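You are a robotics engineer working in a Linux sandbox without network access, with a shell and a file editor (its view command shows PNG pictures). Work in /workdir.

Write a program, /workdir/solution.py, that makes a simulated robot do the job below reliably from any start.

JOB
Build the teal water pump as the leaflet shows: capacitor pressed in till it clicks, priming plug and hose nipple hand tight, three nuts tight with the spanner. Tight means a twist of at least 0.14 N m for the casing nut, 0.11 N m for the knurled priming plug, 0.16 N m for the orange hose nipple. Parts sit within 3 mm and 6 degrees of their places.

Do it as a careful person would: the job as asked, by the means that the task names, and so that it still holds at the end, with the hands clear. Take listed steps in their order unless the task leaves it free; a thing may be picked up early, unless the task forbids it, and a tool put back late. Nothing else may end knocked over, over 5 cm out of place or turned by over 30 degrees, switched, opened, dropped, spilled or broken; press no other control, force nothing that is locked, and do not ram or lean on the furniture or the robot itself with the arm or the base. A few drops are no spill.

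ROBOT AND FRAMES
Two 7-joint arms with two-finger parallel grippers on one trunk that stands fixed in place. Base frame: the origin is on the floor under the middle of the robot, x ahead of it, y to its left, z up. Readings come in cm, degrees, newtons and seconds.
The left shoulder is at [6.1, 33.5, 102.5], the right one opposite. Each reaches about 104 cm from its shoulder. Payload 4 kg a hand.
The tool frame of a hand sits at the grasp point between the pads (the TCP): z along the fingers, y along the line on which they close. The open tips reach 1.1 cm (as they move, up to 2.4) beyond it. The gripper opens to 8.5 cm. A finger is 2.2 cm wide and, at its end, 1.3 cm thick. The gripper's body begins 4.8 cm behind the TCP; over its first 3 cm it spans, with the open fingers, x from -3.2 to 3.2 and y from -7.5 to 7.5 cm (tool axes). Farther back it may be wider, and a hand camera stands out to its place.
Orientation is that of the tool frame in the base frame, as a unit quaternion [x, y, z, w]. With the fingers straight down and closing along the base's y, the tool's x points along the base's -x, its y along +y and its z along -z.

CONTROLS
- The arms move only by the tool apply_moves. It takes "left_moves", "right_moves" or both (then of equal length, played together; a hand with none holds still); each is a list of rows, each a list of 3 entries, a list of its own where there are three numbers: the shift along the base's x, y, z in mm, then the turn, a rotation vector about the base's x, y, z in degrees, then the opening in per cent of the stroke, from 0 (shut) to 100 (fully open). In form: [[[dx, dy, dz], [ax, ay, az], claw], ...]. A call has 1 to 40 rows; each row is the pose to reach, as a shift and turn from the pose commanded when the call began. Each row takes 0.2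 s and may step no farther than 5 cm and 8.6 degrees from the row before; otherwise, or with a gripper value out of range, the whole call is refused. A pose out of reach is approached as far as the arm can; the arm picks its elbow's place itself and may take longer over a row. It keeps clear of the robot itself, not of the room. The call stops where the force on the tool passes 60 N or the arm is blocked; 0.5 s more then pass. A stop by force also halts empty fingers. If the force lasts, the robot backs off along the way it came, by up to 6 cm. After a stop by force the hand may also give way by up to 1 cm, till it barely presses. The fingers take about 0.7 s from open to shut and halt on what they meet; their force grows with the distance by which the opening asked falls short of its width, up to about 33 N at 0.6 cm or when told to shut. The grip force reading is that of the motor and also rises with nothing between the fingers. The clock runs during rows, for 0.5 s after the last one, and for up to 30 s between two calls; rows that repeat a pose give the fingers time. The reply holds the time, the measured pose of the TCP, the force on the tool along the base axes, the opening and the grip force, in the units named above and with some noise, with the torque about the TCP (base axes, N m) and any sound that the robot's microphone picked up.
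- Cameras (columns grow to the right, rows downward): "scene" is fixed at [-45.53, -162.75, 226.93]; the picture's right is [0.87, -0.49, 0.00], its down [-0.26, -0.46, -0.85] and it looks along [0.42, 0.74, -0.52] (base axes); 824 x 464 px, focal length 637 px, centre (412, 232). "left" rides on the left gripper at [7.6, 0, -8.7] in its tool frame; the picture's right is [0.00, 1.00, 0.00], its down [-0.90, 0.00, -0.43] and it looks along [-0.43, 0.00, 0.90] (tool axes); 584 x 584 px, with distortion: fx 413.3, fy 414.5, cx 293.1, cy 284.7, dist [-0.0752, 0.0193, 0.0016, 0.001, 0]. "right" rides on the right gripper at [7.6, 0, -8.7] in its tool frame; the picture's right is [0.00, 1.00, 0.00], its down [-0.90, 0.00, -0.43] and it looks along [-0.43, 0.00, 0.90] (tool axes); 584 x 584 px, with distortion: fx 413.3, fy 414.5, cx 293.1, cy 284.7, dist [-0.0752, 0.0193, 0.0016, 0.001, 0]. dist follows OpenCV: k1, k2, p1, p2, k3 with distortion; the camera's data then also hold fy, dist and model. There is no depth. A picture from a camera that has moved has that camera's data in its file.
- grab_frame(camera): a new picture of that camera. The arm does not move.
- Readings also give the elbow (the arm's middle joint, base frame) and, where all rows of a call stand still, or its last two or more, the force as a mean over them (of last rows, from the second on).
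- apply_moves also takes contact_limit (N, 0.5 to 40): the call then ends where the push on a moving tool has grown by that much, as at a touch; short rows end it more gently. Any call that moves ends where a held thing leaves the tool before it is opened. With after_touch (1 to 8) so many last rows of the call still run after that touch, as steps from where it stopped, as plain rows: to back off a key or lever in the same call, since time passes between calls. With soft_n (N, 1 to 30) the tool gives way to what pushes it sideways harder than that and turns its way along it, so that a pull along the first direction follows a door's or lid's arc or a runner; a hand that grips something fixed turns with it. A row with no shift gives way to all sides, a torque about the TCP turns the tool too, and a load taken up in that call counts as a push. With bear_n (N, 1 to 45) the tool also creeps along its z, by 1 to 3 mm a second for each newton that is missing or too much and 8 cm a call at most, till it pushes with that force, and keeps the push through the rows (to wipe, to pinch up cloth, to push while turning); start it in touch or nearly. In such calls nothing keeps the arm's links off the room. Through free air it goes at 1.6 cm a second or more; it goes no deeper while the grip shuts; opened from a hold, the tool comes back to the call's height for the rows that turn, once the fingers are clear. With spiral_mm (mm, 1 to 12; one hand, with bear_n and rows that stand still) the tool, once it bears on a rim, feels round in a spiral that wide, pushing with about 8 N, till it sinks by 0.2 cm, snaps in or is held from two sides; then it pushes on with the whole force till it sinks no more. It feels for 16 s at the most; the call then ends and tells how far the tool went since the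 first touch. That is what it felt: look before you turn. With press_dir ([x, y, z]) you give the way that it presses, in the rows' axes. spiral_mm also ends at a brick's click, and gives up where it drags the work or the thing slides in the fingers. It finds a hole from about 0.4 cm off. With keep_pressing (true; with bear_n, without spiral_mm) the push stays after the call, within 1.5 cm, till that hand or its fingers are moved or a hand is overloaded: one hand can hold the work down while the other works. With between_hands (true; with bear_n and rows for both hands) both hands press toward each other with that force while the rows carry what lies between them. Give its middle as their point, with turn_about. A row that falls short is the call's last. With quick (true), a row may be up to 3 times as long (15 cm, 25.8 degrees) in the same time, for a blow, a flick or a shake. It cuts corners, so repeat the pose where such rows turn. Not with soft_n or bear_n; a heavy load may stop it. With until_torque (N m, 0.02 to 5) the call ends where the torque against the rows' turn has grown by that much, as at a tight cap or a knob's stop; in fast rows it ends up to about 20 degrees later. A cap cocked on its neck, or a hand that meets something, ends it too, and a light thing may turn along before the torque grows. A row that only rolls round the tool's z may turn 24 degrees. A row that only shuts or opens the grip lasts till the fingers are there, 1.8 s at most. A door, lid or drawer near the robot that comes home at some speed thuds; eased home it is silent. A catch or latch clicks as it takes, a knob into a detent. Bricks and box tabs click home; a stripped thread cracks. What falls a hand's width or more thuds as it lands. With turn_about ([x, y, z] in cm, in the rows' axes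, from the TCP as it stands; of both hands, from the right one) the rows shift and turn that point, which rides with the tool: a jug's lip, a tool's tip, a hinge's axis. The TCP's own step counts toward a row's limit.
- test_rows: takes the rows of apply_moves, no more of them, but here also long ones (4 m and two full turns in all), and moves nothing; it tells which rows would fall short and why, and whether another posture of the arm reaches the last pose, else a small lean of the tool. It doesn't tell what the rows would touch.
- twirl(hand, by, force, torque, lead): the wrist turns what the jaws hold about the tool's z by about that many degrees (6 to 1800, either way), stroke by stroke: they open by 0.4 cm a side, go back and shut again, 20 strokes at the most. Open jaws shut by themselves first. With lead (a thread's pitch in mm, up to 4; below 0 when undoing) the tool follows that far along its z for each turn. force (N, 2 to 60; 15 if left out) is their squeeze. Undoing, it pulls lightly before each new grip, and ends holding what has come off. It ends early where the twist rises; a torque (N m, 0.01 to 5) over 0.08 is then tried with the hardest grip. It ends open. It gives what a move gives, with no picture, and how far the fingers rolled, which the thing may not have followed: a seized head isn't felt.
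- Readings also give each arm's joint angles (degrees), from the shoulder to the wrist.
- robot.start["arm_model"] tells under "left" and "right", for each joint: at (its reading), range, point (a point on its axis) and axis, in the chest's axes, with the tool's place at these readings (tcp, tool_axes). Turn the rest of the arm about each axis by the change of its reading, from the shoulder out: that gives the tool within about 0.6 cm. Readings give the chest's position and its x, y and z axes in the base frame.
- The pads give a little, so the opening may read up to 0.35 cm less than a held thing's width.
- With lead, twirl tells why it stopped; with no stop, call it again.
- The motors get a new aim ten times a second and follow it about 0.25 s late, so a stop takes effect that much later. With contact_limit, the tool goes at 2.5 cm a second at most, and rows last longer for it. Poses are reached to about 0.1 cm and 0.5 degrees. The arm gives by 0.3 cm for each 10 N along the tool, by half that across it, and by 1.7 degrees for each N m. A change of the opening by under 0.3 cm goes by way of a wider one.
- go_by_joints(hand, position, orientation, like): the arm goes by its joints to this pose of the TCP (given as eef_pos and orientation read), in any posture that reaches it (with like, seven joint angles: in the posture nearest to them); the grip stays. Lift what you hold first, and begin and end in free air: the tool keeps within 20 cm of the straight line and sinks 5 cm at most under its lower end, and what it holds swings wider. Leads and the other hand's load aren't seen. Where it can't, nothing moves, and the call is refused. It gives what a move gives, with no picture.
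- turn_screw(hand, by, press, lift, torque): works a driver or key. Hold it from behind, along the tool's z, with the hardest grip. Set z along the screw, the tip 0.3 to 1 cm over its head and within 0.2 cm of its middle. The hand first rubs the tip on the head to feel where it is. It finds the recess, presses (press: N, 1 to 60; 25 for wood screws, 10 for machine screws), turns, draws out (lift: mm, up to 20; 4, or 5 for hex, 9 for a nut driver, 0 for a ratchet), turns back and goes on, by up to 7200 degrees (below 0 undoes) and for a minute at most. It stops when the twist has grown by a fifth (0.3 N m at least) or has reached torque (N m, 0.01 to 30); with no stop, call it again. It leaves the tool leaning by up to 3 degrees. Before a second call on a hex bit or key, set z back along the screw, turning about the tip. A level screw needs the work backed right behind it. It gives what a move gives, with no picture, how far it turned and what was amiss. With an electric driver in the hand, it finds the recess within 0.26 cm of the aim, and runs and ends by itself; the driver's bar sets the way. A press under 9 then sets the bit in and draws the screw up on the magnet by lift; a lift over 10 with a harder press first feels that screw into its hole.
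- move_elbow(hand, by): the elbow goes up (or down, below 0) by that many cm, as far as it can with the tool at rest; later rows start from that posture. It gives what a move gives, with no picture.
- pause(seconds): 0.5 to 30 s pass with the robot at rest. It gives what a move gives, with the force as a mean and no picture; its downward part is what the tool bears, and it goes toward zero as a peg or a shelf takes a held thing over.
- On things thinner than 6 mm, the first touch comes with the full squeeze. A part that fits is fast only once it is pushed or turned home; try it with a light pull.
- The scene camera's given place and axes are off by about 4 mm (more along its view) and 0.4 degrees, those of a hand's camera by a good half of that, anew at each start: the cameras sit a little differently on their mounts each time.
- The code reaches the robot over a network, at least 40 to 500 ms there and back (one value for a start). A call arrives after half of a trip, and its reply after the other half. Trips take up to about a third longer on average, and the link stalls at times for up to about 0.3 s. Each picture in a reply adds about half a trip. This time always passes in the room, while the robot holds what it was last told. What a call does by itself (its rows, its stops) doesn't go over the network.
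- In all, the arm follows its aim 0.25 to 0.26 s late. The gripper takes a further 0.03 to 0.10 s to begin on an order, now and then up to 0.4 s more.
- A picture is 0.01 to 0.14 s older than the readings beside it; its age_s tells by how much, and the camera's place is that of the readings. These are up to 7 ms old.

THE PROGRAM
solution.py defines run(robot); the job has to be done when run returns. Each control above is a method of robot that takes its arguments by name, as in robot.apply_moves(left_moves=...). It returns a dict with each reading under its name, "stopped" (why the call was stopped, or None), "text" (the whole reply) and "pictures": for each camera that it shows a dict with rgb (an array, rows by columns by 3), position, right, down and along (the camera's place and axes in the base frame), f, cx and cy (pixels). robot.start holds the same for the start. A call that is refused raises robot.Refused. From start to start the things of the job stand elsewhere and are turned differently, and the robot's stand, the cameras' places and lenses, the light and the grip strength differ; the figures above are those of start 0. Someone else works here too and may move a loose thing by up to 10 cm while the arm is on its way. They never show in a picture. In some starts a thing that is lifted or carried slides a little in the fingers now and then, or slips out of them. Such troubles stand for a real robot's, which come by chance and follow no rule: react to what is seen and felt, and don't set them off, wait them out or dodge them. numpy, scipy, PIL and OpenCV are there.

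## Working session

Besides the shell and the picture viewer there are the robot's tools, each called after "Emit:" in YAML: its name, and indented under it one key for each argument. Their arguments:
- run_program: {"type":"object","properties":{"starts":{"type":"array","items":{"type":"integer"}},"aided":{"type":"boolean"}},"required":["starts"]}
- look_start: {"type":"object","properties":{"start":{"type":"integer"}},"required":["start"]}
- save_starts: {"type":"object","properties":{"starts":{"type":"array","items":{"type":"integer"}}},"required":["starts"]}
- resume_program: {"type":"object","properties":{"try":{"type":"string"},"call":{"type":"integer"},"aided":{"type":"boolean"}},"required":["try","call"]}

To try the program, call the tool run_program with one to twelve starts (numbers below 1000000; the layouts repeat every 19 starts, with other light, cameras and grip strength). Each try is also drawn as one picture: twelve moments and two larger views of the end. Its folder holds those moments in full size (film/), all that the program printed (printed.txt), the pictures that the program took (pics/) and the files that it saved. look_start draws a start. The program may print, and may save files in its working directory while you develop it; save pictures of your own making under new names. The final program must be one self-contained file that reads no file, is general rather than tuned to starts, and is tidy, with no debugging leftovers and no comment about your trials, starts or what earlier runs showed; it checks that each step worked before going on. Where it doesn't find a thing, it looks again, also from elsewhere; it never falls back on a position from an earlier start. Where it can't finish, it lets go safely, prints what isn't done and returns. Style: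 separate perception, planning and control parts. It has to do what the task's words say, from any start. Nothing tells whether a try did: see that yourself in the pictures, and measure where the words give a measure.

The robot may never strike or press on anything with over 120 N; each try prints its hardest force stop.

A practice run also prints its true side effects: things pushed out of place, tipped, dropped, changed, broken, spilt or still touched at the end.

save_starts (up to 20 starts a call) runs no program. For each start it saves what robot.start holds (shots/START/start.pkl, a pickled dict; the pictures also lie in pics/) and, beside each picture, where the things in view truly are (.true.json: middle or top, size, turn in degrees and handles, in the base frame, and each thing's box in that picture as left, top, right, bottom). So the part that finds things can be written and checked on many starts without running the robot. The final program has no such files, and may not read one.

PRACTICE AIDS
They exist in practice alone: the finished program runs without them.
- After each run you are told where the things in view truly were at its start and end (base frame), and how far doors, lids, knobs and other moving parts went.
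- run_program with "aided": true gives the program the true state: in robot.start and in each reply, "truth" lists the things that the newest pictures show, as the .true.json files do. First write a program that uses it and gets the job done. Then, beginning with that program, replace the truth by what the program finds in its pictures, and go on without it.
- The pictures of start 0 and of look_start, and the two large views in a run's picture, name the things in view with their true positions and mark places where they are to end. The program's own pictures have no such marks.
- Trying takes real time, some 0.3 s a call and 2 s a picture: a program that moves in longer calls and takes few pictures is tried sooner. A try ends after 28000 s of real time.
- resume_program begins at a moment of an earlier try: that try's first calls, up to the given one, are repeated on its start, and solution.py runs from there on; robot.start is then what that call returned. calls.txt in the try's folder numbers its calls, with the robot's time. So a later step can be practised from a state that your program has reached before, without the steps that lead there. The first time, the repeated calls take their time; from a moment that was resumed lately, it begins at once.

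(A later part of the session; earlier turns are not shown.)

```bash
cd /workdir; ls; ls dev dev/src; wc -l dev/src/*
```

```text
__pycache__
dev
pics
runs
shots
solution.py
start0
dev:
base0.py
build.sh
cal0.py
case.sh
cases.py
e.py
ed.py
hooks.py
kin.py
lg.sh
m0.npy
meas.py
mock.py
mont.py
nuts.py
pt.py
rec.py
sh.py
sl.sh
src
src_v1
src_v2
src_v3
src_v4
src_v5
tw.py
x_old.py

dev/src:
10_head.py
20_parts.py
30_percept.py
40_plan.py
50_arm.py
60_job.py
   128 dev/src/10_head.py
   203 dev/src/20_parts.py
   452 dev/src/30_percept.py
   449 dev/src/40_plan.py
   146 dev/src/50_arm.py
   863 dev/src/60_job.py
  2241 total
```

```bash
cd /workdir; cat dev/src/10_head* dev/src/20_parts* dev/src/50_arm*
```

```text
"""Builds the teal water pump of the leaflet with the left arm.

Lengths are in cm and angles in degrees.  A pose is a 4 x 4 matrix in the base frame.
"""
import copy
import itertools
from dataclasses import dataclass, field, replace

import cv2
import numpy as np
from scipy.ndimage import maximum_filter
from scipy.optimize import least_squares
from scipy.spatial.transform import Rotation

UP = np.array([0.0, 0.0, 1.0])


class Failed(Exception):
    """A step of the job did not work."""


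class Dropped(Failed):
    """The held thing has left the fingers."""


# ======================================================================================
# Geometry
# ======================================================================================

def unit(v):
    return np.asarray(v, float) / np.linalg.norm(v, axis=-1, keepdims=True)


def wrap(angle, period=360.0):
    return (angle + period / 2) % period - period / 2


def polar(radius, angle, z=0.0):
    return np.array([radius * np.cos(np.radians(angle)), radius * np.sin(np.radians(angle)), z])


def bearing_of(v):
    return float(np.degrees(np.arctan2(v[1], v[0])))


def turn(axis, angle):
    return Rotation.from_rotvec(unit(axis) * angle, degrees=True).as_matrix()


def frame(position=(0, 0, 0), rotation=None):
    pose = np.eye(4)
    pose[:3, 3] = position
    if rotation is not None:
        pose[:3, :3] = rotation
    return pose


def upright(position, yaw=0.0):
    return frame(position, turn(UP, yaw))


def inverse(pose):
    return frame(-pose[:3, :3].T @ pose[:3, 3], pose[:3, :3].T)


def place(pose, points):
    return np.asarray(points, float) @ pose[:3, :3].T + pose[:3, 3]


def shifted(pose, shift):
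    return frame(pose[:3, 3] + shift, pose[:3, :3])


def raised(pose, height):
    return shifted(pose, UP * height)


def turned(pose, angle, centre, axis=UP):
    rotation = turn(axis, angle)
    return frame(centre + rotation @ (pose[:3, 3] - centre), rotation @ pose[:3, :3])


def yaw_of(pose):
    return bearing_of(pose[:3, 0])


def lean_of(pose):
    return float(np.degrees(np.arccos(np.clip(pose[2, 2], -1, 1))))


def tipping(pose):
    """The turn about its foot that has brought a thing from upright to its slight lean."""
    rotation = Rotation.from_rotvec(np.cross(UP, pose[:3, 2])).as_matrix()
    return frame(pose[:3, 3] - rotation @ pose[:3, 3], rotation)


def turn_between(start, end):
    return Rotation.from_matrix(end[:3, :3] @ start[:3, :3].T).as_rotvec(degrees=True)


def gap(a, b):
    """Level distance between two poses."""
    return float(np.linalg.norm(a[:2, 3] - b[:2, 3]))


def hand_axes(yaw, tilt=0.0):
    """Fingers down, leaning by tilt toward yaw, the camera on the side they lean to."""
    return turn(UP, yaw) @ turn([0, 1, 0], -tilt) @ np.diag([1.0, -1.0, -1.0])


def tip_reach(width):
    """How far the finger tips stand beyond the tool point at an opening."""
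    return float(np.sqrt(5.75 ** 2 - (width / 2 - 0.55) ** 2) - 3.3)


def finger_boxes(width):
    """Boxes in the tool's frame that hold the fingers and their links, as ranges of x, y and z."""
    half, tip = width / 2, tip_reach(width)
    boxes = np.array([[(-1.15, 1.15), (half - 0.05, half + 1.4), (tip - 4.0, tip + 0.05)],
                      [(-1.5, 1.5), (half + 0.4, half + 2.6), (tip - 5.6, tip - 3.2)],
                      [(-2.0, 2.0), (1.6, half + 2.6), (-6.3, tip - 5.2)]])
    return np.vstack([boxes, boxes * [[1], [-1], [1]]])


def box_points(box, count=2):
    return np.array(list(itertools.product(*(np.linspace(*span, count) for span in box))))


# ======================================================================================
# The parts: each in its own frame, z up from its foot
# ======================================================================================

STUD_CIRCLE = 5.6
STUD_ANGLES = (0.0, 120.0, -120.0)
STUD_TOP = 14.88
SHAFT_TOP = 16.4
CUP = np.array([-7.63, 0.0, 6.55])
PLUG_PORT = polar(5.6, -60.0, 4.97)
NIPPLE_PORT = np.array([0.0, 0.0, 6.15])


@dataclass
class Outline:
    """Edges of a part as points with their directions; rods add view-dependent sides."""
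    points: np.ndarray = field(default_factory=lambda: np.zeros((0, 3)))
    tangents: np.ndarray = field(default_factory=lambda: np.zeros((0, 3)))
    rods: tuple = ()

    def __add__(self, other):
        return Outline(np.vstack([self.points, other.points]),
                       np.vstack([self.tangents, other.tangents]), self.rods + other.rods)

    def moved(self, pose):
        rods = tuple((place(pose, a), place(pose, b), r) for a, b, r in self.rods)
        return Outline(place(pose, self.points), self.tangents @ pose[:3, :3].T, rods)

    def seen_from(self, eye):
        points, tangents = [self.points], [self.tangents]
        for a, b, radius in self.rods:
            if abs(unit(b - a) @ unit(eye - a)) > 0.98:
                continue
            side = radius * unit(np.cross(b - a, eye - a))
            for sign in (-1, 1):
                line = path([a + sign * side, b + sign * side])
                points.append(line.points)
                tangents.append(line.tangents)
        return np.vstack(points), np.vstack(tangents)


def ring(radius, z, centre=(0, 0, 0), arc=(0.0, 360.0)):
    count = max(4, int((18 + 9 * radius) * (arc[1] - arc[0]) / 360))
    angles = arc[0] + (np.arange(count) + 0.5) / count * (arc[1] - arc[0])
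    return Outline(np.array([polar(radius, a, z) + [centre[0], centre[1], 0] for a in angles]),
                   np.array([polar(1, a + 90) for a in angles]))


def path(corners, step=0.25):
    outline = Outline()
    for a, b in zip(np.array(corners[:-1], float), np.array(corners[1:], float)):
        count = max(3, int(np.linalg.norm(b - a) / step))
        along = (np.arange(count)[:, None] + 0.5) / count
        outline += Outline(a + along * (b - a), np.tile(unit(b - a), (count, 1)))
    return outline


def rod(radius, low, high, centre=(0, 0, 0)):
    return Outline(rods=((np.array([centre[0], centre[1], low]),
                          np.array([centre[0], centre[1], high]), radius),))


@dataclass
class Solid:
    """A part from any side: its edges, and the cylinders (radius, low, high) that hide some of them."""
    edges: Outline
    cylinders: tuple
    reversible: bool = False    # whether it serves either way up

    def seen_from(self, eye):
        points, tangents = self.edges.seen_from(eye)
        probes = points[:, None] + unit(eye - points)[:, None] * np.geomspace(0.1, 9, 24)[:, None]
        radius, z = np.hypot(probes[..., 0], probes[..., 1]), probes[..., 2]
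        hidden = np.any([(radius < r - 0.02) & (z > low) & (z < high) for r, low, high in self.cylinders], (0, 2))
        return points[~hidden], tangents[~hidden]


def lathed(*cylinders, bore=0.0, reversible=False):
    edges = [rod(r, low, high) + ring(r, low) + ring(r, high) for r, low, high in cylinders]
    edges += [ring(bore, z) for z in (cylinders[0][1], cylinders[-1][2]) if bore]
    return Solid(sum(edges, Outline()), cylinders, reversible)


def hexagon(across_flats, z):
    """A hexagon with a corner on the x axis."""
    return path([polar(across_flats / np.sqrt(3), 60 * k, z) for k in range(7)], 0.15)


def threefold(outline):
    return sum((outline.moved(upright((0, 0, 0), a)) for a in STUD_ANGLES), Outline())


def ear(z):
    centre = (STUD_CIRCLE, 0, 0)
    return ring(0.467, z, centre) + ring(0.98, z, centre, (-80, 80))


def flatted(radius, flat, z):
    """A circle with a flat that faces -y."""
    half = np.degrees(np.arccos(flat / radius))
    return (ring(radius, z, arc=(half - 90, 270 - half))
            + path([polar(radius, -90 - half, z), polar(radius, half - 90, z)], 0.08))


def vanes():
    """The hollow sides of the impeller's six vanes."""
    curve = path([polar(r, 6.3 + 57 * np.log(r / 2), 0.98) for r in np.linspace(1.3, 2.75, 4)])
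    return sum((curve.moved(upright((0, 0, 0), a)) for a in range(0, 360, 60)), Outline())


@dataclass(eq=False)
class Part:
    name: str
    outline: Outline
    circles: tuple          # (radius, z) of the edges round its axis that give it away
    radius: float
    height: float
    rest: float             # how high its foot stands over the bench when laid out
    period: float = 0.0     # the turn after which it looks the same; 0 for a round part
    colour: str = "grey"
    spots: tuple = ()       # (radius, z) of the faces that show that colour
    skirt: Outline = field(default_factory=Outline)     # edges that show only while it is held
    sure: float = 0.43      # the score of its outline that proves a find
    solid: Solid = None     # its shape, if it can tumble

    @property
    def extent(self):
        return float(np.linalg.norm(self.outline.points[:, :2], axis=1).max())

    @property
    def body(self):
        """Points whose hull holds the part."""
        return np.vstack([self.outline.points, self.outline.points * [1, 1, 0]])

    def upended(self, pose):
        return pose @ frame(UP * self.height, turn([1, 0, 0], 180))


def crowned(part, height, below=Outline()):
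    """The pump as it looks from above with a part uppermost."""
    return Part("pump", STUDS + below + part.outline.moved(frame(UP * height)),
                tuple((r, z + height) for r, z in part.circles), HOUSING.radius, STUD_TOP, 0.0, 120,
                part.colour, tuple((r, z + height) for r, z in part.spots))


STUDS = threefold(ring(0.3, STUD_TOP, (STUD_CIRCLE, 0, 0)) + rod(0.4, 13.6, 14.7, (STUD_CIRCLE, 0, 0)))
CUP_RIM = ring(1.55, 6.5, CUP) + ring(1.83, 6.57, CUP)
HOUSING_RIM = (ring(4.34, 11.08) + ring(4.67, 11.12)
               + threefold(ring(0.92, 11.13, (STUD_CIRCLE, 0, 0), (-120, 120))))
FINS = ring(5.7, 0.0) + ring(5.7, 9.5)
OUTLET = ring(1.2, 4.2, polar(6.6, -60.0))
CAPACITOR_LEADS = ring(0.2, 5.85) + ring(0.45, 5.85) + ring(0.7, 5.85)
CAPACITOR_LETTERS = ring(1.5, 4.4) + ring(1.5, 4.7) + ring(1.5, 5.0)
SHIELD_RIM = threefold(ear(1.59) + ring(4.7, 1.6, arc=(18, 102))) + ring(3.5, 2.05)
STUD_END = ring(0.3, 0.0)
SHAFT_END = flatted(0.555, 0.42, 13.4)
NUT_EDGES = sum((path([polar(0.75, a, 0.05), polar(0.75, a, 0.6)], 0.1) for a in range(0, 360, 60)),
                hexagon(1.3, 0.0) + hexagon(1.3, 0.64) + ring(0.4, 0.0) + ring(0.4, 0.64))
SPANNER_RING = ring(1.02, 0.8) + ring(0.73, 0.8)
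SPANNER_SHANK = sum((path([(1.4, s * 0.66, 0.55), (4.0, s * 0.55, 0.55), (10.5, s * 0.62, 0.55),
                           (13.4, s * 0.82, 0.55)], 0.4) for s in (-1, 1)), Outline())

HOUSING = Part("housing", HOUSING_RIM + ring(2.24, 9.6) + CUP_RIM + STUDS,
               ((4.34, 11.08), (4.67, 11.12), (2.24, 9.6)), 5.6, STUD_TOP, 0.0, 360)
CAPACITOR = Part("capacitor", ring(1.48, 5.7) + rod(1.5, 2.8, 5.5), ((1.48, 5.7),), 1.5, 5.8, 1.8,
                 0, "white", ((1.2, 5.7),), ring(1.5, 0.05, arc=(-50, 50)) + ring(1.5, 0.05, arc=(-45, 45)),
                 solid=lathed((1.5, 0.03, 5.75)))
ROTOR = Part("rotor", ring(1.37, 6.85) + ring(2.08, 6.8) + ring(0.77, 8.2) + ring(0.58, 8.2) + ring(0.555, 13.4)
             + rod(0.6, 8.4, 11.3) + rod(2.2, 2.0, 6.4), ((1.37, 6.85), (2.08, 6.8), (0.555, 13.4)),
             2.2, 13.4, 1.6, 0, "grey", ((1.7, 6.85),), sure=0.35,
             solid=lathed((0.58, 0.1, 1.78), (2.22, 1.78, 6.65), (0.8, 6.65, 8.17), (0.58, 8.17, 13.4)))
BEARING = Part("bearing", ring(0.6, 0.93) + ring(0.86, 0.93) + ring(1.36, 0.9) + ring(1.57, 0.9),
               ((0.6, 0.93), (0.86, 0.93), (1.36, 0.9), (1.57, 0.9)), 1.6, 1.0, 1.0, 0,
               "grey", ((1.1, 0.9),), solid=lathed((1.58, 0.05, 0.95), bore=0.6, reversible=True))
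SHIELD = Part("end shield", ring(0.72, 2.63) + ring(2.04, 2.6) + ring(3.12, 2.06) + SHIELD_RIM,
              ((0.72, 2.63), (2.04, 2.6), (3.12, 2.06), (4.7, 1.6)), 4.7, 2.6, 0.0, 120,
              "grey", ((1.4, 2.6), (4.1, 1.6)))
GASKET = Part("gasket", ring(3.66, 0.2) + ring(4.49, 0.2), ((3.66, 0.2), (4.49, 0.2)), 4.5, 0.2,
              2.0, 0, "red", ((4.07, 0.2),))
SEAL = Part("shaft seal", ring(0.615, 1.39) + ring(1.2, 1.4), ((0.615, 1.39), (1.2, 1.4)), 1.2, 1.4,
            1.0, 0, "black", ((0.9, 1.4),), solid=lathed((1.2, 0, 1.4), bore=0.615, reversible=True))
IMPELLER = Part("impeller", ring(0.7, 1.5) + ring(1.06, 1.45) + ring(2.88, 0.18) + vanes(),
                ((0.7, 1.5), (1.06, 1.45), (2.88, 0.18)), 2.9, 1.5, 1.0, 60, "brass", ((2.0, 0.4),),
                solid=lathed((2.88, 0, 0.18), (1.06, 0.18, 1.5), bore=0.62))
CASING = Part("casing", ring(1.04, 6.12) + ring(1.76, 6.1) + ring(3.7, 4.38) + ring(4.1, 3.81)
              + threefold(ear(1.0)) + ring(0.525, 4.95, PLUG_PORT) + ring(0.92, 4.93, PLUG_PORT),
              ((1.04, 6.12), (1.76, 6.1), (4.1, 3.81)), 4.6, 6.2, 0.0, 360, "teal", ((2.8, 4.4),))
NUT = Part("nut", ring(0.4, 0.64) + hexagon(1.3, 0.58), ((0.4, 0.64), (0.68, 0.58)), 0.75, 0.65, 1.2,
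           60, "grey", ((0.53, 0.64),), solid=Solid(NUT_EDGES, ((0.66, 0.0, 0.64),), reversible=True))
PLUG = Part("priming plug", ring(1.0, 2.18) + rod(1.1, 1.0, 2.0), ((1.04, 2.18),), 1.1, 2.2, 1.0, 0,
            "brass", ((0.3, 2.2), (0.7, 2.2), (0.85, 0.95), (0.2, 0.2)), solid=lathed((0.44, 0, 0.8), (1.06, 0.8, 2.16)))
NIPPLE = Part("hose nipple", ring(0.575, 4.71) + ring(0.82, 4.71) + ring(1.6, 2.28),
              ((0.575, 4.71), (0.82, 4.71), (1.6, 2.28)), 1.65, 4.7, 0.9, 0, "red", ((1.3, 2.3),),
              solid=lathed((0.98, 0.04, 0.9), (1.63, 0.9, 2.3), (0.87, 2.3, 4.7), bore=0.575))
SPANNER = Part("spanner", SPANNER_RING + SPANNER_SHANK
               + ring(1.46, 0.6, (15.05, -0.1, 0), (80, 150)) + ring(1.46, 0.6, (15.05, -0.1, 0), (215, 300)),
               ((1.02, 0.8), (0.73, 0.8)), 1.05, 0.9, 1.3, 360, "grey", ((0.88, 0.8),))

SHIELDED = crowned(SHIELD, 10.8)
GASKETED = crowned(GASKET, 12.4, SHIELD_RIM.moved(frame(UP * 10.8)))
CLOSED = crowned(CASING, 12.58)


# ======================================================================================
# Control
# ======================================================================================

STROKE = 8.5
ELBOW_ROOM = 8.0


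class Arm:
    """The left arm, moved by absolute poses."""

    def __init__(self, robot):
        self.robot = robot
        self.kinematics = Kinematics(robot.start["arm_model"]["left"],
                                     np.array(robot.start["chest position"]))
        self.mount = np.eye(4)
        self.opening = STROKE
        self.heard = ""
        self.load = 0.0
        self.read(robot.start)
        self.aim = self.pose

    def read(self, reply):
        self.reply = reply
        self.pose = frame(reply["left_eef_pos"], Rotation.from_quat(reply["left_orientation"]).as_matrix())
        self.width = reply["left_width"]
        self.angles = np.array(reply["left_joint angles"])
        self.force = np.array(reply.get("left_mean force", reply["left_force"]))
        self.torque = np.array(reply["left_wrist_torque"])
        self.stopped = reply["stopped"]
        self.heard += reply["text"]
        return self.stopped

    def call(self, control, goal=None, **arguments):
        """Runs a control, keeps track of the commanded pose, and notices a lost load."""
        stopped = self.read(getattr(self.robot, control)(**arguments))
        if goal is not None and stopped and "row's line" in stopped:
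            way = goal[:3, 3] - self.aim[:3, 3]
            share = (self.pose - self.aim)[:3, 3] @ way / max(way @ way, 1e-9)
            self.aim = between(self.aim, goal, np.clip(share, 0, 1))
        elif goal is not None and not stopped and np.linalg.norm((goal - self.pose)[:3, 3]) < 1.0:
            self.aim = goal
        elif control != "pause":
            self.aim = self.pose
        if self.load and (self.width < 0.6 * self.load or "left the tool" in (stopped or "")):
            self.load = 0.0
            raise Dropped("it slipped out of the fingers")
        if "left the tool" in (stopped or ""):
            raise Failed("a move was cut short")
        return stopped

    def play(self, steps, **options):
        """Runs rows given as (shift, turn, opening) from the commanded pose."""
        rows = [[[float(v) for v in np.multiply(shift, 10)], [float(v) for v in rotation],
                 float(np.clip(100 * opening / STROKE, 0, 100))] for shift, rotation, opening in steps]
        poses = [frame(self.aim[:3, 3] + shift,
                       Rotation.from_rotvec(rotation, degrees=True).as_matrix() @ self.aim[:3, :3])
                 for shift, rotation, _ in steps]
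        room = max(ELBOW_ROOM, self.kinematics.elbow_swing(self.angles, []) + 2)
        if self.kinematics.elbow_swing(self.angles, poses) > room:
            raise Failed("the elbow would swing out too far")
        self.opening = steps[-1][2]
        return self.call("apply_moves", poses[-1], left_moves=rows, **options)

    def step(self, shift=(0, 0, 0), rotation=(0, 0, 0), pace=3.0, spin=6.0, hold=0, opening=None, **options):
        """Shifts and turns the hand in a straight line, by at most pace and spin a row."""
        shift, rotation = np.array(shift, float), np.array(rotation, float)
        opening = self.opening if opening is None else opening
        count = int(np.ceil(max(np.linalg.norm(shift) / pace, np.linalg.norm(rotation) / spin, 1e-6)))
        count = min(count, 40 - hold)
        shares = [min(1, (k + 1) / count) for k in range(count + hold)]
        return self.play([(shift * s, rotation * s, opening) for s in shares], **options)

    def move(self, pose, **options):
        return self.step(pose[:3, 3] - self.aim[:3, 3], turn_between(self.aim, pose), **options)

    def follow(self, waypoints, **options):
        """Runs through (pose, opening) pairs, one to a row."""
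        return self.play([(pose[:3, 3] - self.aim[:3, 3], turn_between(self.aim, pose), opening)
                          for pose, opening in waypoints], **options)

    def orbit(self, centre, angle, hold=0):
        """Turns the hand about an upright axis."""
        waypoints = arc(self.aim, centre, 0, angle, 1 + int(abs(angle) / 6), self.opening)
        return self.follow(waypoints + waypoints[-1:] * hold)

    def settle(self, pose, within=0.04, tries=6):
        """Moves to a pose and works off the error that the joints' friction leaves."""
        self.move(pose, pace=1.5, hold=3)
        for _ in range(tries):
            miss, twist = pose[:3, 3] - self.pose[:3, 3], turn_between(self.pose, pose)
            if self.stopped or (np.linalg.norm(miss * [1, 1, 0.5]) < within and np.linalg.norm(twist) < 0.4):
                break
            self.step(0.6 * miss, twist if np.linalg.norm(twist) > 0.3 else 0 * twist, hold=3)

    def swing(self, pose, ahead=()):
        """Goes to a pose in free air by the joints, which also renews the posture."""
        angles = self.kinematics.posture(pose, ahead)
        if angles is None:
            raise Failed("a place is out of the arm's reach")
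        if self.call("go_by_joints", pose, hand="left", position=pose[:3, 3].tolist(), like=angles.tolist(),
                     orientation=Rotation.from_matrix(pose[:3, :3]).as_quat().tolist()):
            raise Failed("the arm met something on its way")

    def travel(self, pose, clear, ahead=()):
        """Goes up to the clear height, across, and down to the pose."""
        if self.pose[2, 3] < clear - 0.5:
            self.move(self.kinematics.aloft(self.pose, clear))
        self.swing(self.kinematics.aloft(pose, clear), [pose, *ahead])
        if np.linalg.norm(self.pose[:3, 3] - pose[:3, 3]) > 0.3:
            self.move(pose, pace=0.5, contact_limit=12)
        if self.stopped:
            raise Failed("the hand met something on its way")

    def lower(self, depth, force, pace=0.1):
        """Goes straight down; tells whether it touched something."""
        return self.step(-UP * depth, pace=pace, contact_limit=force)

    def feel(self, force):
        """Presses down, feels round in a small spiral for the way in, and pushes on."""
        row = [[0, 0, 0], [0, 0, 0], 100 * self.opening / STROKE]
        self.call("apply_moves", left_moves=[row] * 3, bear_n=force, spiral_mm=2.5, press_dir=[0, 0, -1])

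    def grip(self, opening):
        self.load = 0.0
        self.step(opening=opening, hold=1)
        return self.width

    def twist(self, centre):
        """The torque with which the hand turns a thing clockwise about an upright axis."""
        return float(self.torque[2] + np.cross(self.pose[:3, 3] - centre, self.force)[2] / 100)

    def sidestep(self):
        """The shift that would ease a sideways push on the resting tool, if there is one."""
        push = self.force * [1, 1, 0]
        return np.clip(0.03 * push, -0.12, 0.12) * (np.linalg.norm(push) > 1.2)

    def wait(self, seconds=0.5):
        self.call("pause", seconds=seconds)

    def look(self):
        self.wait()
        picture = self.robot.grab_frame(camera="left")["pictures"]["left"]
        return View(picture, self.pose, self.width, self.mount)
```

```bash
cd /workdir; sed -n 1,440p dev/src/60_job.py
```

```text
# ======================================================================================
# The job
# ======================================================================================

BENCH_GUESS = 74.0
WORK_AREA = (46.0, 91.0, -4.0, 62.0)
LEVEL_VIEWS = ((54, 42, 36, 0, 25), (70, 44, 36, 0, 25), (68, 14, 36, 0, 25), (52, 14, 32, 0, 25))
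SLANTED_VIEWS = ((66, 24, 37, -65, 15), (60, 30, 37, 0, 0), (66, 30, 37, 60, 15), (76, 32, 34, 0, 55))
LOOSE = (HOUSING, CASING, SHIELD, GASKET, IMPELLER, ROTOR, SPANNER, BEARING, NIPPLE, CAPACITOR, SEAL, PLUG)
LIKELY = 0.3                # an outline's score that confirms a thing where it is expected


@dataclass(eq=False)
class Thing:
    """A loose part: where it was last seen lying and, while it is carried, its pose in the hand."""
    part: Part
    pose: np.ndarray = None
    held: np.ndarray = None
    near: np.ndarray = None     # where it was lost from sight
    home: np.ndarray = None     # where it is put back
    ground: Ground = None       # what stands round it, once it has gone astray
    shun: tuple = ()            # grasps that have been tried on it in vain where it lies
    misses: int = 0             # tries at it since it was last held or drawn out

    def stuck(self):
        """Whether it has gone astray to where the fingers don't get round it."""
        return self.ground is not None and self.misses >= 3 and self.part not in (GASKET, SPANNER)


class Job:
    def __init__(self, robot):
        self.arm = Arm(robot)
        self.bench = BENCH_GUESS
        self.things = [Thing(part) for part in (*LOOSE, NUT, NUT, NUT)]
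        self.pump = None
        self.look = HOUSING             # how the pump looks by now
        self.height = ROTOR.rest + ROTOR.height
        self.carried = None
        self.maps = {}                  # of the bench as it was found
        self.key = 0.0                  # the turn of the shaft's flat in the housing
        self.strokes = 0                # made on the nut in work
        self.spanner_turn = 0.0         # made on the nut in work
        self.spanner_turns = []         # made on the nuts before it
        self.threaded = False           # whether the fitting in work has taken its thread

    # ---------------------------------------------------------------- finding things

    def thing(self, part):
        return next(thing for thing in self.things if thing.part is part)

    def clear(self, hang=2.6):
        """The height at which the tool passes over everything with so much hanging below it."""
        return self.bench + self.height + 1.5 + hang

    def sweep(self, stations):
        views = []
        for x, y, distance, yaw, tilt in stations:
            pose = view_pose(np.array([x, y, self.bench]), distance, yaw, tilt)
            self.arm.travel(self.arm.kinematics.within_reach(pose), self.clear())
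            views.append(self.arm.look())
        return views

    def taken(self, thing, core=5.0):
        """Places that belong to other things, each with its radius."""
        places = [(other.pose, other.part.radius) for other in self.things
                  if other is not thing and other.pose is not None]
        if self.pump is None:
            return places
        studs = [(frame(self.stud(angle)), 1.0) for angle in STUD_ANGLES if thing.part is NUT]
        return places + studs + [(self.pump, core)]

    def pump_bodies(self):
        if self.pump is None:
            return []
        bodies = [(FINS + STUDS + ring(1.5, self.height)).points, CAPACITOR.body * [1.2, 1.2, 1] + CAPACITOR_SEAT.foot]
        bodies += [np.r_[CASING.body, OUTLET.points] + CASING_SEAT.foot] if self.look is CLOSED else []
        return [place(self.pump, points) for points in bodies]

    def bodies(self, thing):
        """Everything that is known but one thing, each as points whose hull holds it."""
        return self.pump_bodies() + [place(other.pose, other.part.body) for other in self.things
                                     if other is not thing and other.pose is not None]

    def survey(self):
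        """Calibrates the camera and finds the bench and the parts on it."""
        arm = self.arm
        arm.robot.go_by_joints(hand="right", position=[37, -35, 108], orientation=[0, 1, 0, 0])
        level, slanted = self.sweep(LEVEL_VIEWS), self.sweep(SLANTED_VIEWS)
        arm.mount = calibrate(level + slanted)
        for view in level + slanted:
            view.correct(arm.mount)
        heights = []
        for thing in self.things:
            found = detect(level, thing.part, self.bench + thing.part.rest, WORK_AREA, self.taken(thing), rise=0.3)
            if found and found[0][1] > thing.part.sure:
                thing.pose = found[0][0]
                heights.append(thing.pose[2, 3] - thing.part.rest)
        if not heights:
            raise Failed("no part of the pump is to be seen")
        self.bench = float(np.median(heights))
        for thing in self.things:
            if thing.pose is not None:
                thing.pose[2, 3] = self.bench + thing.part.rest
        for stations, views in ((LEVEL_VIEWS, level), (SLANTED_VIEWS, slanted)):
            self.maps[stations] = [bench_map(view, self.bench) for view in views]
        housing = self.thing(HOUSING)
        self.pump = self.search(housing) if housing.pose is None else housing.pose
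        self.things.remove(housing)

    def leads(self, thing):
        """Points where a lost thing may rest: where it was lost, where something like it shows, or on the pump."""
        part, taken = thing.part, self.taken(thing)
        if thing.near is not None and (self.pump is None or gap(thing.near, self.pump) > 6.0):
            yield np.r_[thing.near[:2, 3], self.bench]
        for stations in (LEVEL_VIEWS, SLANTED_VIEWS):
            views = self.sweep(stations)
            found = [fit for rest in {part.rest, 0.0} for fit in detect(views, part, self.bench + rest, WORK_AREA, taken)]
            found = [(np.r_[pose[:2, 3], self.bench], score) for pose, score in sorted(found, key=lambda fit: -fit[1])]
            yield from [point for point, score in found[:2] if score > part.sure]
            maps = [bench_map(without(view, self.bodies(thing)), self.bench) for view in views]
            yield from novelties(maps, self.maps[stations], part, self.bench)[:10]
            yield from [point for point, score in found[:2] if score > 0.2]
            if self.pump is not None and stations is LEVEL_VIEWS:
                views = self.look_round(self.pump[:3, 3] + UP * (self.height - 3), 26)
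                found = [fit for rise in np.arange(6.0, self.height + 0.5) for fit in
                         detect(views, part, self.bench + rise, around(self.pump, 9.0), self.hidden(thing), 1, 0.6)]
                yield from [pose[:3, 3] - UP for pose, score in sorted(found, key=lambda fit: -fit[1])[:2] if score > 0.2]

    def hidden(self, thing):
        """Places where something else would pass for a thing."""
        return self.taken(thing, 1.5 if thing.part.colour == "grey" else 0.0)

    def look_round(self, point, distance):
        """Three pictures of a place, from above and from the sides that the pump doesn't hide."""
        arm, views = self.arm, []
        away = 180.0 if self.pump is None else bearing_of(point - self.pump[:3, 3])
        obstacles = np.vstack([point, *self.bodies(None)])
        for offset in (polar(1, away), polar(distance / 3, away - 70), polar(distance / 3, away + 70)):
            pose = view_pose(np.minimum(point + offset, [86, 53, 999]), distance)
            while clearance(arm.kinematics.within_reach(pose), STROKE, obstacles) < 2.5:
                pose = raised(pose, 1.0)
            arm.travel(arm.kinematics.within_reach(pose), self.clear())
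            views.append(without(arm.look(), self.pump_bodies()[:1] if point[2] < self.bench + 4 else []))
        return views

    def search(self, thing):
        """The pose of a lost thing, whichever way up it rests."""
        part, seen, best = thing.part, [], (None, 0.0)
        self.arm.grip(STROKE)
        for point in self.leads(thing):
            if all(np.linalg.norm(point - other) > 1.2 + 0.3 * part.extent for other in seen):
                seen.append(point)
                views = self.look_round(point, 16.5 + max(part.extent, part.height / 2))
                best = max(best, study(views, part, point, self.hidden(thing)), key=lambda fit: fit[1])
                if best[1] > part.sure or (best[1] > LIKELY and len(seen) > 3):
                    return best[0]
        if best[1] > 0.25:
            return best[0]
        raise Failed(f"the {part.name} is not to be found")

    def lose(self, thing, near):
        if thing.near is None or gap(near, thing.near) > 1.0:
            thing.shun = ()
        thing.pose, thing.near = None, near

    def spot(self, thing):
        """Renews a thing's pose from close by."""
        view, was, part = self.arm.look(), thing.pose, thing.part
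        if lean_of(was) > 0.1:
            found = [refine([view], part.outline, was, (0.3, 0.3, 0, 0, 0, 3 * bool(part.period)))]
        else:
            found = detect([view], part, was[2, 3], around(was, 1.0), count=2)
        if found and found[0][1] > LIKELY:
            pose = found[0][0]
            spin = wrap(yaw_of(pose) - yaw_of(was), part.period) if part.period else 0.0
            thing.pose = frame(pose[:3, 3], turn(UP, spin) @ was[:3, :3])
            if gap(pose, was) < 0.6:
                return view
            thing.shun = ()
        else:
            self.lose(thing, was)
        raise Failed("it was not where it had been")

    def sight_pump(self, view):
        """Renews the pump's pose from a picture; if it isn't where it was, finds it anew."""
        if self.carried:
            view = past(view, self.carried.part, self.carried.held)
        pose, score = refine([view], self.look.outline, self.pump, (0.4, 0.4, 0, 0, 0, 3))
        if score < LIKELY:
            self.find_pump()
            raise Failed("the pump was not where it had been")
        self.pump = pose

    def find_pump(self, *looks):
        """Finds the pump round its last place, as it has looked so far or in other ways."""
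        arm, thing = self.arm, self.carried
        for yaw, distance in ((0, 22), (-30, 28), (30, 28)):
            pose = view_pose(self.pump[:3, 3] + UP * self.height, distance, yaw)
            if thing:
                pose = shifted(pose, polar(-8.0, yaw + 60 * (thing.part is SPANNER)))
            arm.travel(arm.kinematics.within_reach(pose), self.clear(self.hang()))
            view = past(arm.look(), thing.part, thing.held) if thing else arm.look()
            for look in (self.look, *looks):
                found = detect([view], look, self.bench, around(self.pump, 13.0), count=3)
                if found and found[0][1] > LIKELY:
                    pose = found[0][0]
                    options = [turned(pose, a, pose[:3, 3]) for a in np.arange(0, 360, look.period)]
                    pose = min(options, key=lambda option: abs(wrap(yaw_of(option) - yaw_of(self.pump))))
                    self.pump = refine([view], look.outline, pose, (0.3, 0.3, 0, 0, 0, 2))[0]
                    return
        raise Failed("the pump is not to be found")

    def overview(self, *looks):
        """A picture of the pump from straight above, between the open fingers; renews its pose."""
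        arm = self.arm
        for _ in range(2):
            pose = view_pose(self.pump[:3, 3] + UP * self.height, 17, yaw_of(self.pump) / 2)
            arm.travel(arm.kinematics.within_reach(pose), self.clear())
            arm.grip(STROKE)
            view = arm.look()
            for look in (*looks, self.look):
                pose, score = refine([view], look.outline, self.pump, (0.4, 0.4, 0, 0, 0, 3))
                if score > LIKELY:
                    self.pump = pose
                    return view
            self.find_pump(*looks)
        raise Failed("the pump doesn't show clearly")

    # ---------------------------------------------------------------- handling

    def hang(self):
        """How far below the tool point the fingers or their load reach."""
        return max(2.6, -(self.arm.pose[:3, :3] @ self.carried.held[:3, 3])[2]) if self.carried else 2.6

    def fetch(self, thing, grip, goal=None, period=0.0):
        """Takes a thing up from where it lies, with a grip that will also do at a goal."""
        arm, part = self.arm, thing.part
        if thing.pose is not None and thing.stuck():
            self.draw_out(thing, thing.pose)
        if thing.pose is None:
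            self.recover(thing)
        if part is IMPELLER:
            self.find_flat(thing)
        if part is GASKET and thing.ground:
            grip = replace(grip, period=0)
        thing.misses += 1
        obstacles = np.vstack(self.bodies(thing))
        yaw, tilt = choose_grasp(arm.kinematics, grip, thing.pose, obstacles, goal, period, thing.shun, thing.ground)
        foot, tipped = thing.pose[:3, 3], tipping(thing.pose)
        if not part.period:
            thing.pose = tipped @ upright(foot, yaw - grip.yaw)
        on_part = inverse(thing.pose) @ tipped @ grip.pose(foot, yaw, tilt)
        above = max(0.0, part.height - grip.low) + 0.8
        thing.shun += (thing.pose @ on_part,)
        arm.grip(grip.width + grip.spare)
        arm.travel(arm.kinematics.within_reach(thing.pose @ raised(on_part, above + 2.7)), self.clear(),
                   [thing.pose @ on_part])
        self.spot(thing)
        if arm.move(thing.pose @ raised(on_part, above), pace=0.5, contact_limit=6):
            raise Failed("the fingers met something")
        self.take(thing, thing.pose, thing.pose @ on_part, grip.width, 0.25 + max(0.0, -grip.low))
        self.check_hold(arm.look())

    def take(self, thing, pose, grasp, width, short):
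        """Goes down round a thing, shuts the fingers and lifts it; they may stop so far short of the grasp."""
        arm, opening = self.arm, self.arm.opening
        touched = arm.move(grasp, pace=0.25, contact_limit=5)
        if arm.pose[2, 3] > grasp[2, 3] + short:
            raise Failed("the fingers met something")
        if not touched:
            arm.settle(grasp, 0.06, 2)
        if abs(arm.grip(0.0) - width) > 0.4:
            arm.grip(opening)
            raise Failed("the fingers did not close on it")
        thing.held, self.carried, arm.load = inverse(arm.pose) @ pose, thing, arm.width
        if thing.home is None or thing.part is not SPANNER:
            thing.home = pose
        arm.step(UP * 3.0, pace=1.0)
        thing.shun, thing.misses = (), 0

    def recover(self, thing):
        """Finds a lost thing, and stands it up again if it has fallen over."""
        for _ in range(6):
            pose = self.search(thing)
            maps = [bench_map(view, self.bench) for view in self.sweep(LEVEL_VIEWS)]
            thing.ground = Ground(maps, self.maps[LEVEL_VIEWS], self.bodies(thing), self.bench)
            if lean_of(pose) < LEANING or thing.part.solid is None:
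                thing.pose = pose
                return
            self.lose(thing, frame(waist(thing.part, pose)[0]))
            if thing.stuck():
                self.draw_out(thing, pose)
            else:
                self.turn_over(thing, pose)
        raise Failed("it doesn't stay upright")

    def turn_over(self, thing, pose):
        """Takes a fallen part and sets it down upright, or at least so that it can be stood up next."""
        arm, part = self.arm, thing.part
        clear = self.clear(3.0 + part.height / 2)
        thing.misses += 1
        lift = choose_lift(arm.kinematics, part, pose, thing.ground, thing.shun, clear)
        thing.shun += (lift.grasp,)
        spot = choose_spot(arm.kinematics, part, pose, lift, thing.ground, clear)
        arm.grip(lift.width + LIFT_SPARE)
        arm.travel(raised(lift.grasp, 4.0), clear, [lift.grasp])
        self.take(thing, pose, lift.grasp, lift.width, 0.5)
        arm.travel(raised(spot, 4.0), clear, [spot])
        arm.settle(raised(spot, 1.2), 0.1, 2)
        arm.lower(2.0, 3, 0.08)
        self.part_with()
        arm.grip(lift.width + LIFT_SPARE)
        arm.step(UP * 4.0, pace=0.5)

    def draw_out(self, thing, pose):
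        """Bears on a part with the shut fingers and draws it to where there is room to take it."""
        arm, thing.misses = self.arm, 0
        hand, shift = choose_drag(arm.kinematics, thing.part, pose, thing.ground, self.clear())
        arm.grip(0.0)
        arm.travel(raised(hand, 4.0), self.clear(), [hand, shifted(hand, shift)])
        if not arm.lower(5.5, 4, 0.2):
            raise Failed("the fingers did not find it")
        arm.step(-UP * 0.25)
        start = arm.pose
        arm.step(shift, pace=0.4, contact_limit=20)
        self.lose(thing, shifted(pose @ frame(UP * min(thing.part.height / 2, 4.2)), (arm.pose - start)[:3, 3]))
        arm.step(UP * 3.0, pace=0.5)

    def check_hold(self, view):
        thing = self.carried
        held, score = in_hand(view, thing.part, thing.held)
        if score > 0.2:
            thing.held = held

    def holding(self, pose):
        """The hand's pose that gives the carried thing this pose."""
        return pose @ inverse(self.carried.held)

    def foot_height(self):
        """Of the carried thing, over the bench."""
        return (self.arm.pose @ self.carried.held)[2, 3] - self.bench

    def release(self):
        self.carried = None
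        self.arm.grip(self.arm.width + 0.7)

    def part_with(self):
        """Notes that the carried thing is no longer in the hand, and where that was."""
        thing = self.carried
        self.lose(thing, self.arm.pose @ thing.held @ frame(UP * min(thing.part.height / 2, 4.2)))
        self.carried, self.arm.load = None, 0.0

    def withdraw(self):
        """Takes the hand straight up, off whatever it is at."""
        arm = self.arm
        rise = self.clear(self.hang()) - arm.pose[2, 3]
        if rise > 0.5:
            arm.move(arm.kinematics.within_reach(raised(arm.aim, min(rise, 4.0))), pace=1.5)

    def put_back(self):
        """Sets the carried thing down where it was taken from."""
        arm, thing = self.arm, self.carried
        arm.travel(arm.kinematics.within_reach(self.holding(raised(thing.home, 3.0))), self.clear(self.hang()))
        if not self.holds_fallen():
            self.check_hold(arm.look())
        arm.settle(self.holding(raised(thing.home, 1.2)), 0.06, 3)
        arm.lower(1.2 if thing.part is SPANNER else 1.5, 5)
        if self.holds_fallen():
            self.part_with()
        else:
            thing.pose = thing.home
        self.release()
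        self.withdraw()

    def holds_fallen(self):
        return self.carried is not None and lean_of(self.carried.home) > LEANING

    def attempt(self, label, action, *arguments, tries=14):
        """Runs a step, and again after a mishap; every other time with a fresh grip."""
        for count in range(tries):
            try:
                if count:
                    self.withdraw()
                    if self.holds_fallen() or (self.carried and count % 2 == 0):
                        self.put_back()
                return action(*arguments)
            except (Failed, self.arm.robot.Refused) as trouble:
                print(f"{label}: {trouble}")
                if isinstance(trouble, Dropped):
                    self.part_with()
        raise Failed(label)

    # ---------------------------------------------------------------- moving the pump

    def tow(self, goal):
        """Draws the pump by its cup to where the hand can work on it from straight above."""
        arm = self.arm
        for _ in range(5):
            if workable(arm.kinematics, self.pump) if self.look is CLOSED else stands_at(self.pump, goal):
                return
            if self.carried:
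                self.put_back()
            if self.look is CLOSED:
                self.find_pump()
            route = tow_path(self.pump, goal)
            lag = np.clip(-0.15 * (yaw_of(self.pump) + yaw_of(route[-1])), -15, 15)

            def at_cup(pump):
                return CUP_GRIP.pose(place(pump, CUP * [1, 1, 0]), yaw_of(pump) + lag)

            ahead = [at_cup(pump) for pump in (self.pump, *route[::4], route[-1])]
            arm.travel(ahead[0] @ frame((0, 0, -7)), self.clear(), ahead)
            arm.grip(CUP_GRIP.width + CUP_GRIP.spare)
            if self.look is not CLOSED:
                self.sight_pump(arm.look())
            route = tow_path(self.pump, goal)
            if arm.move(at_cup(self.pump), pace=0.5, contact_limit=10):
                raise Failed("the fingers met something at the cup")
            if abs(arm.grip(0.0) - CUP_GRIP.width) < 0.4:
                arm.follow([(at_cup(pump), 0.0) for pump in route + route[-1:] * 2])
                self.pump = route[-1]
            arm.grip(CUP_GRIP.width + CUP_GRIP.spare)
            self.find_pump()
        raise Failed("the pump doesn't follow to its working place")

    # ---------------------------------------------------------------- stacking

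    def bring(self, seat, key):
        """Carries a part over its seat; gives its pose there for a height of its foot.

        key: its turn in the housing, if that matters.
        """
        arm, part = self.arm, seat.part
        yaw = yaw_of(arm.pose @ self.carried.held)
        if seat.period:
            in_fingers = yaw - yaw_of(arm.pose)
            yaw = in_fingers + wrap(yaw_of(self.pump) + key - in_fingers, seat.period)
        else:
            yaw = np.clip(yaw, -20, 20)
        yaw -= yaw_of(self.pump)
```

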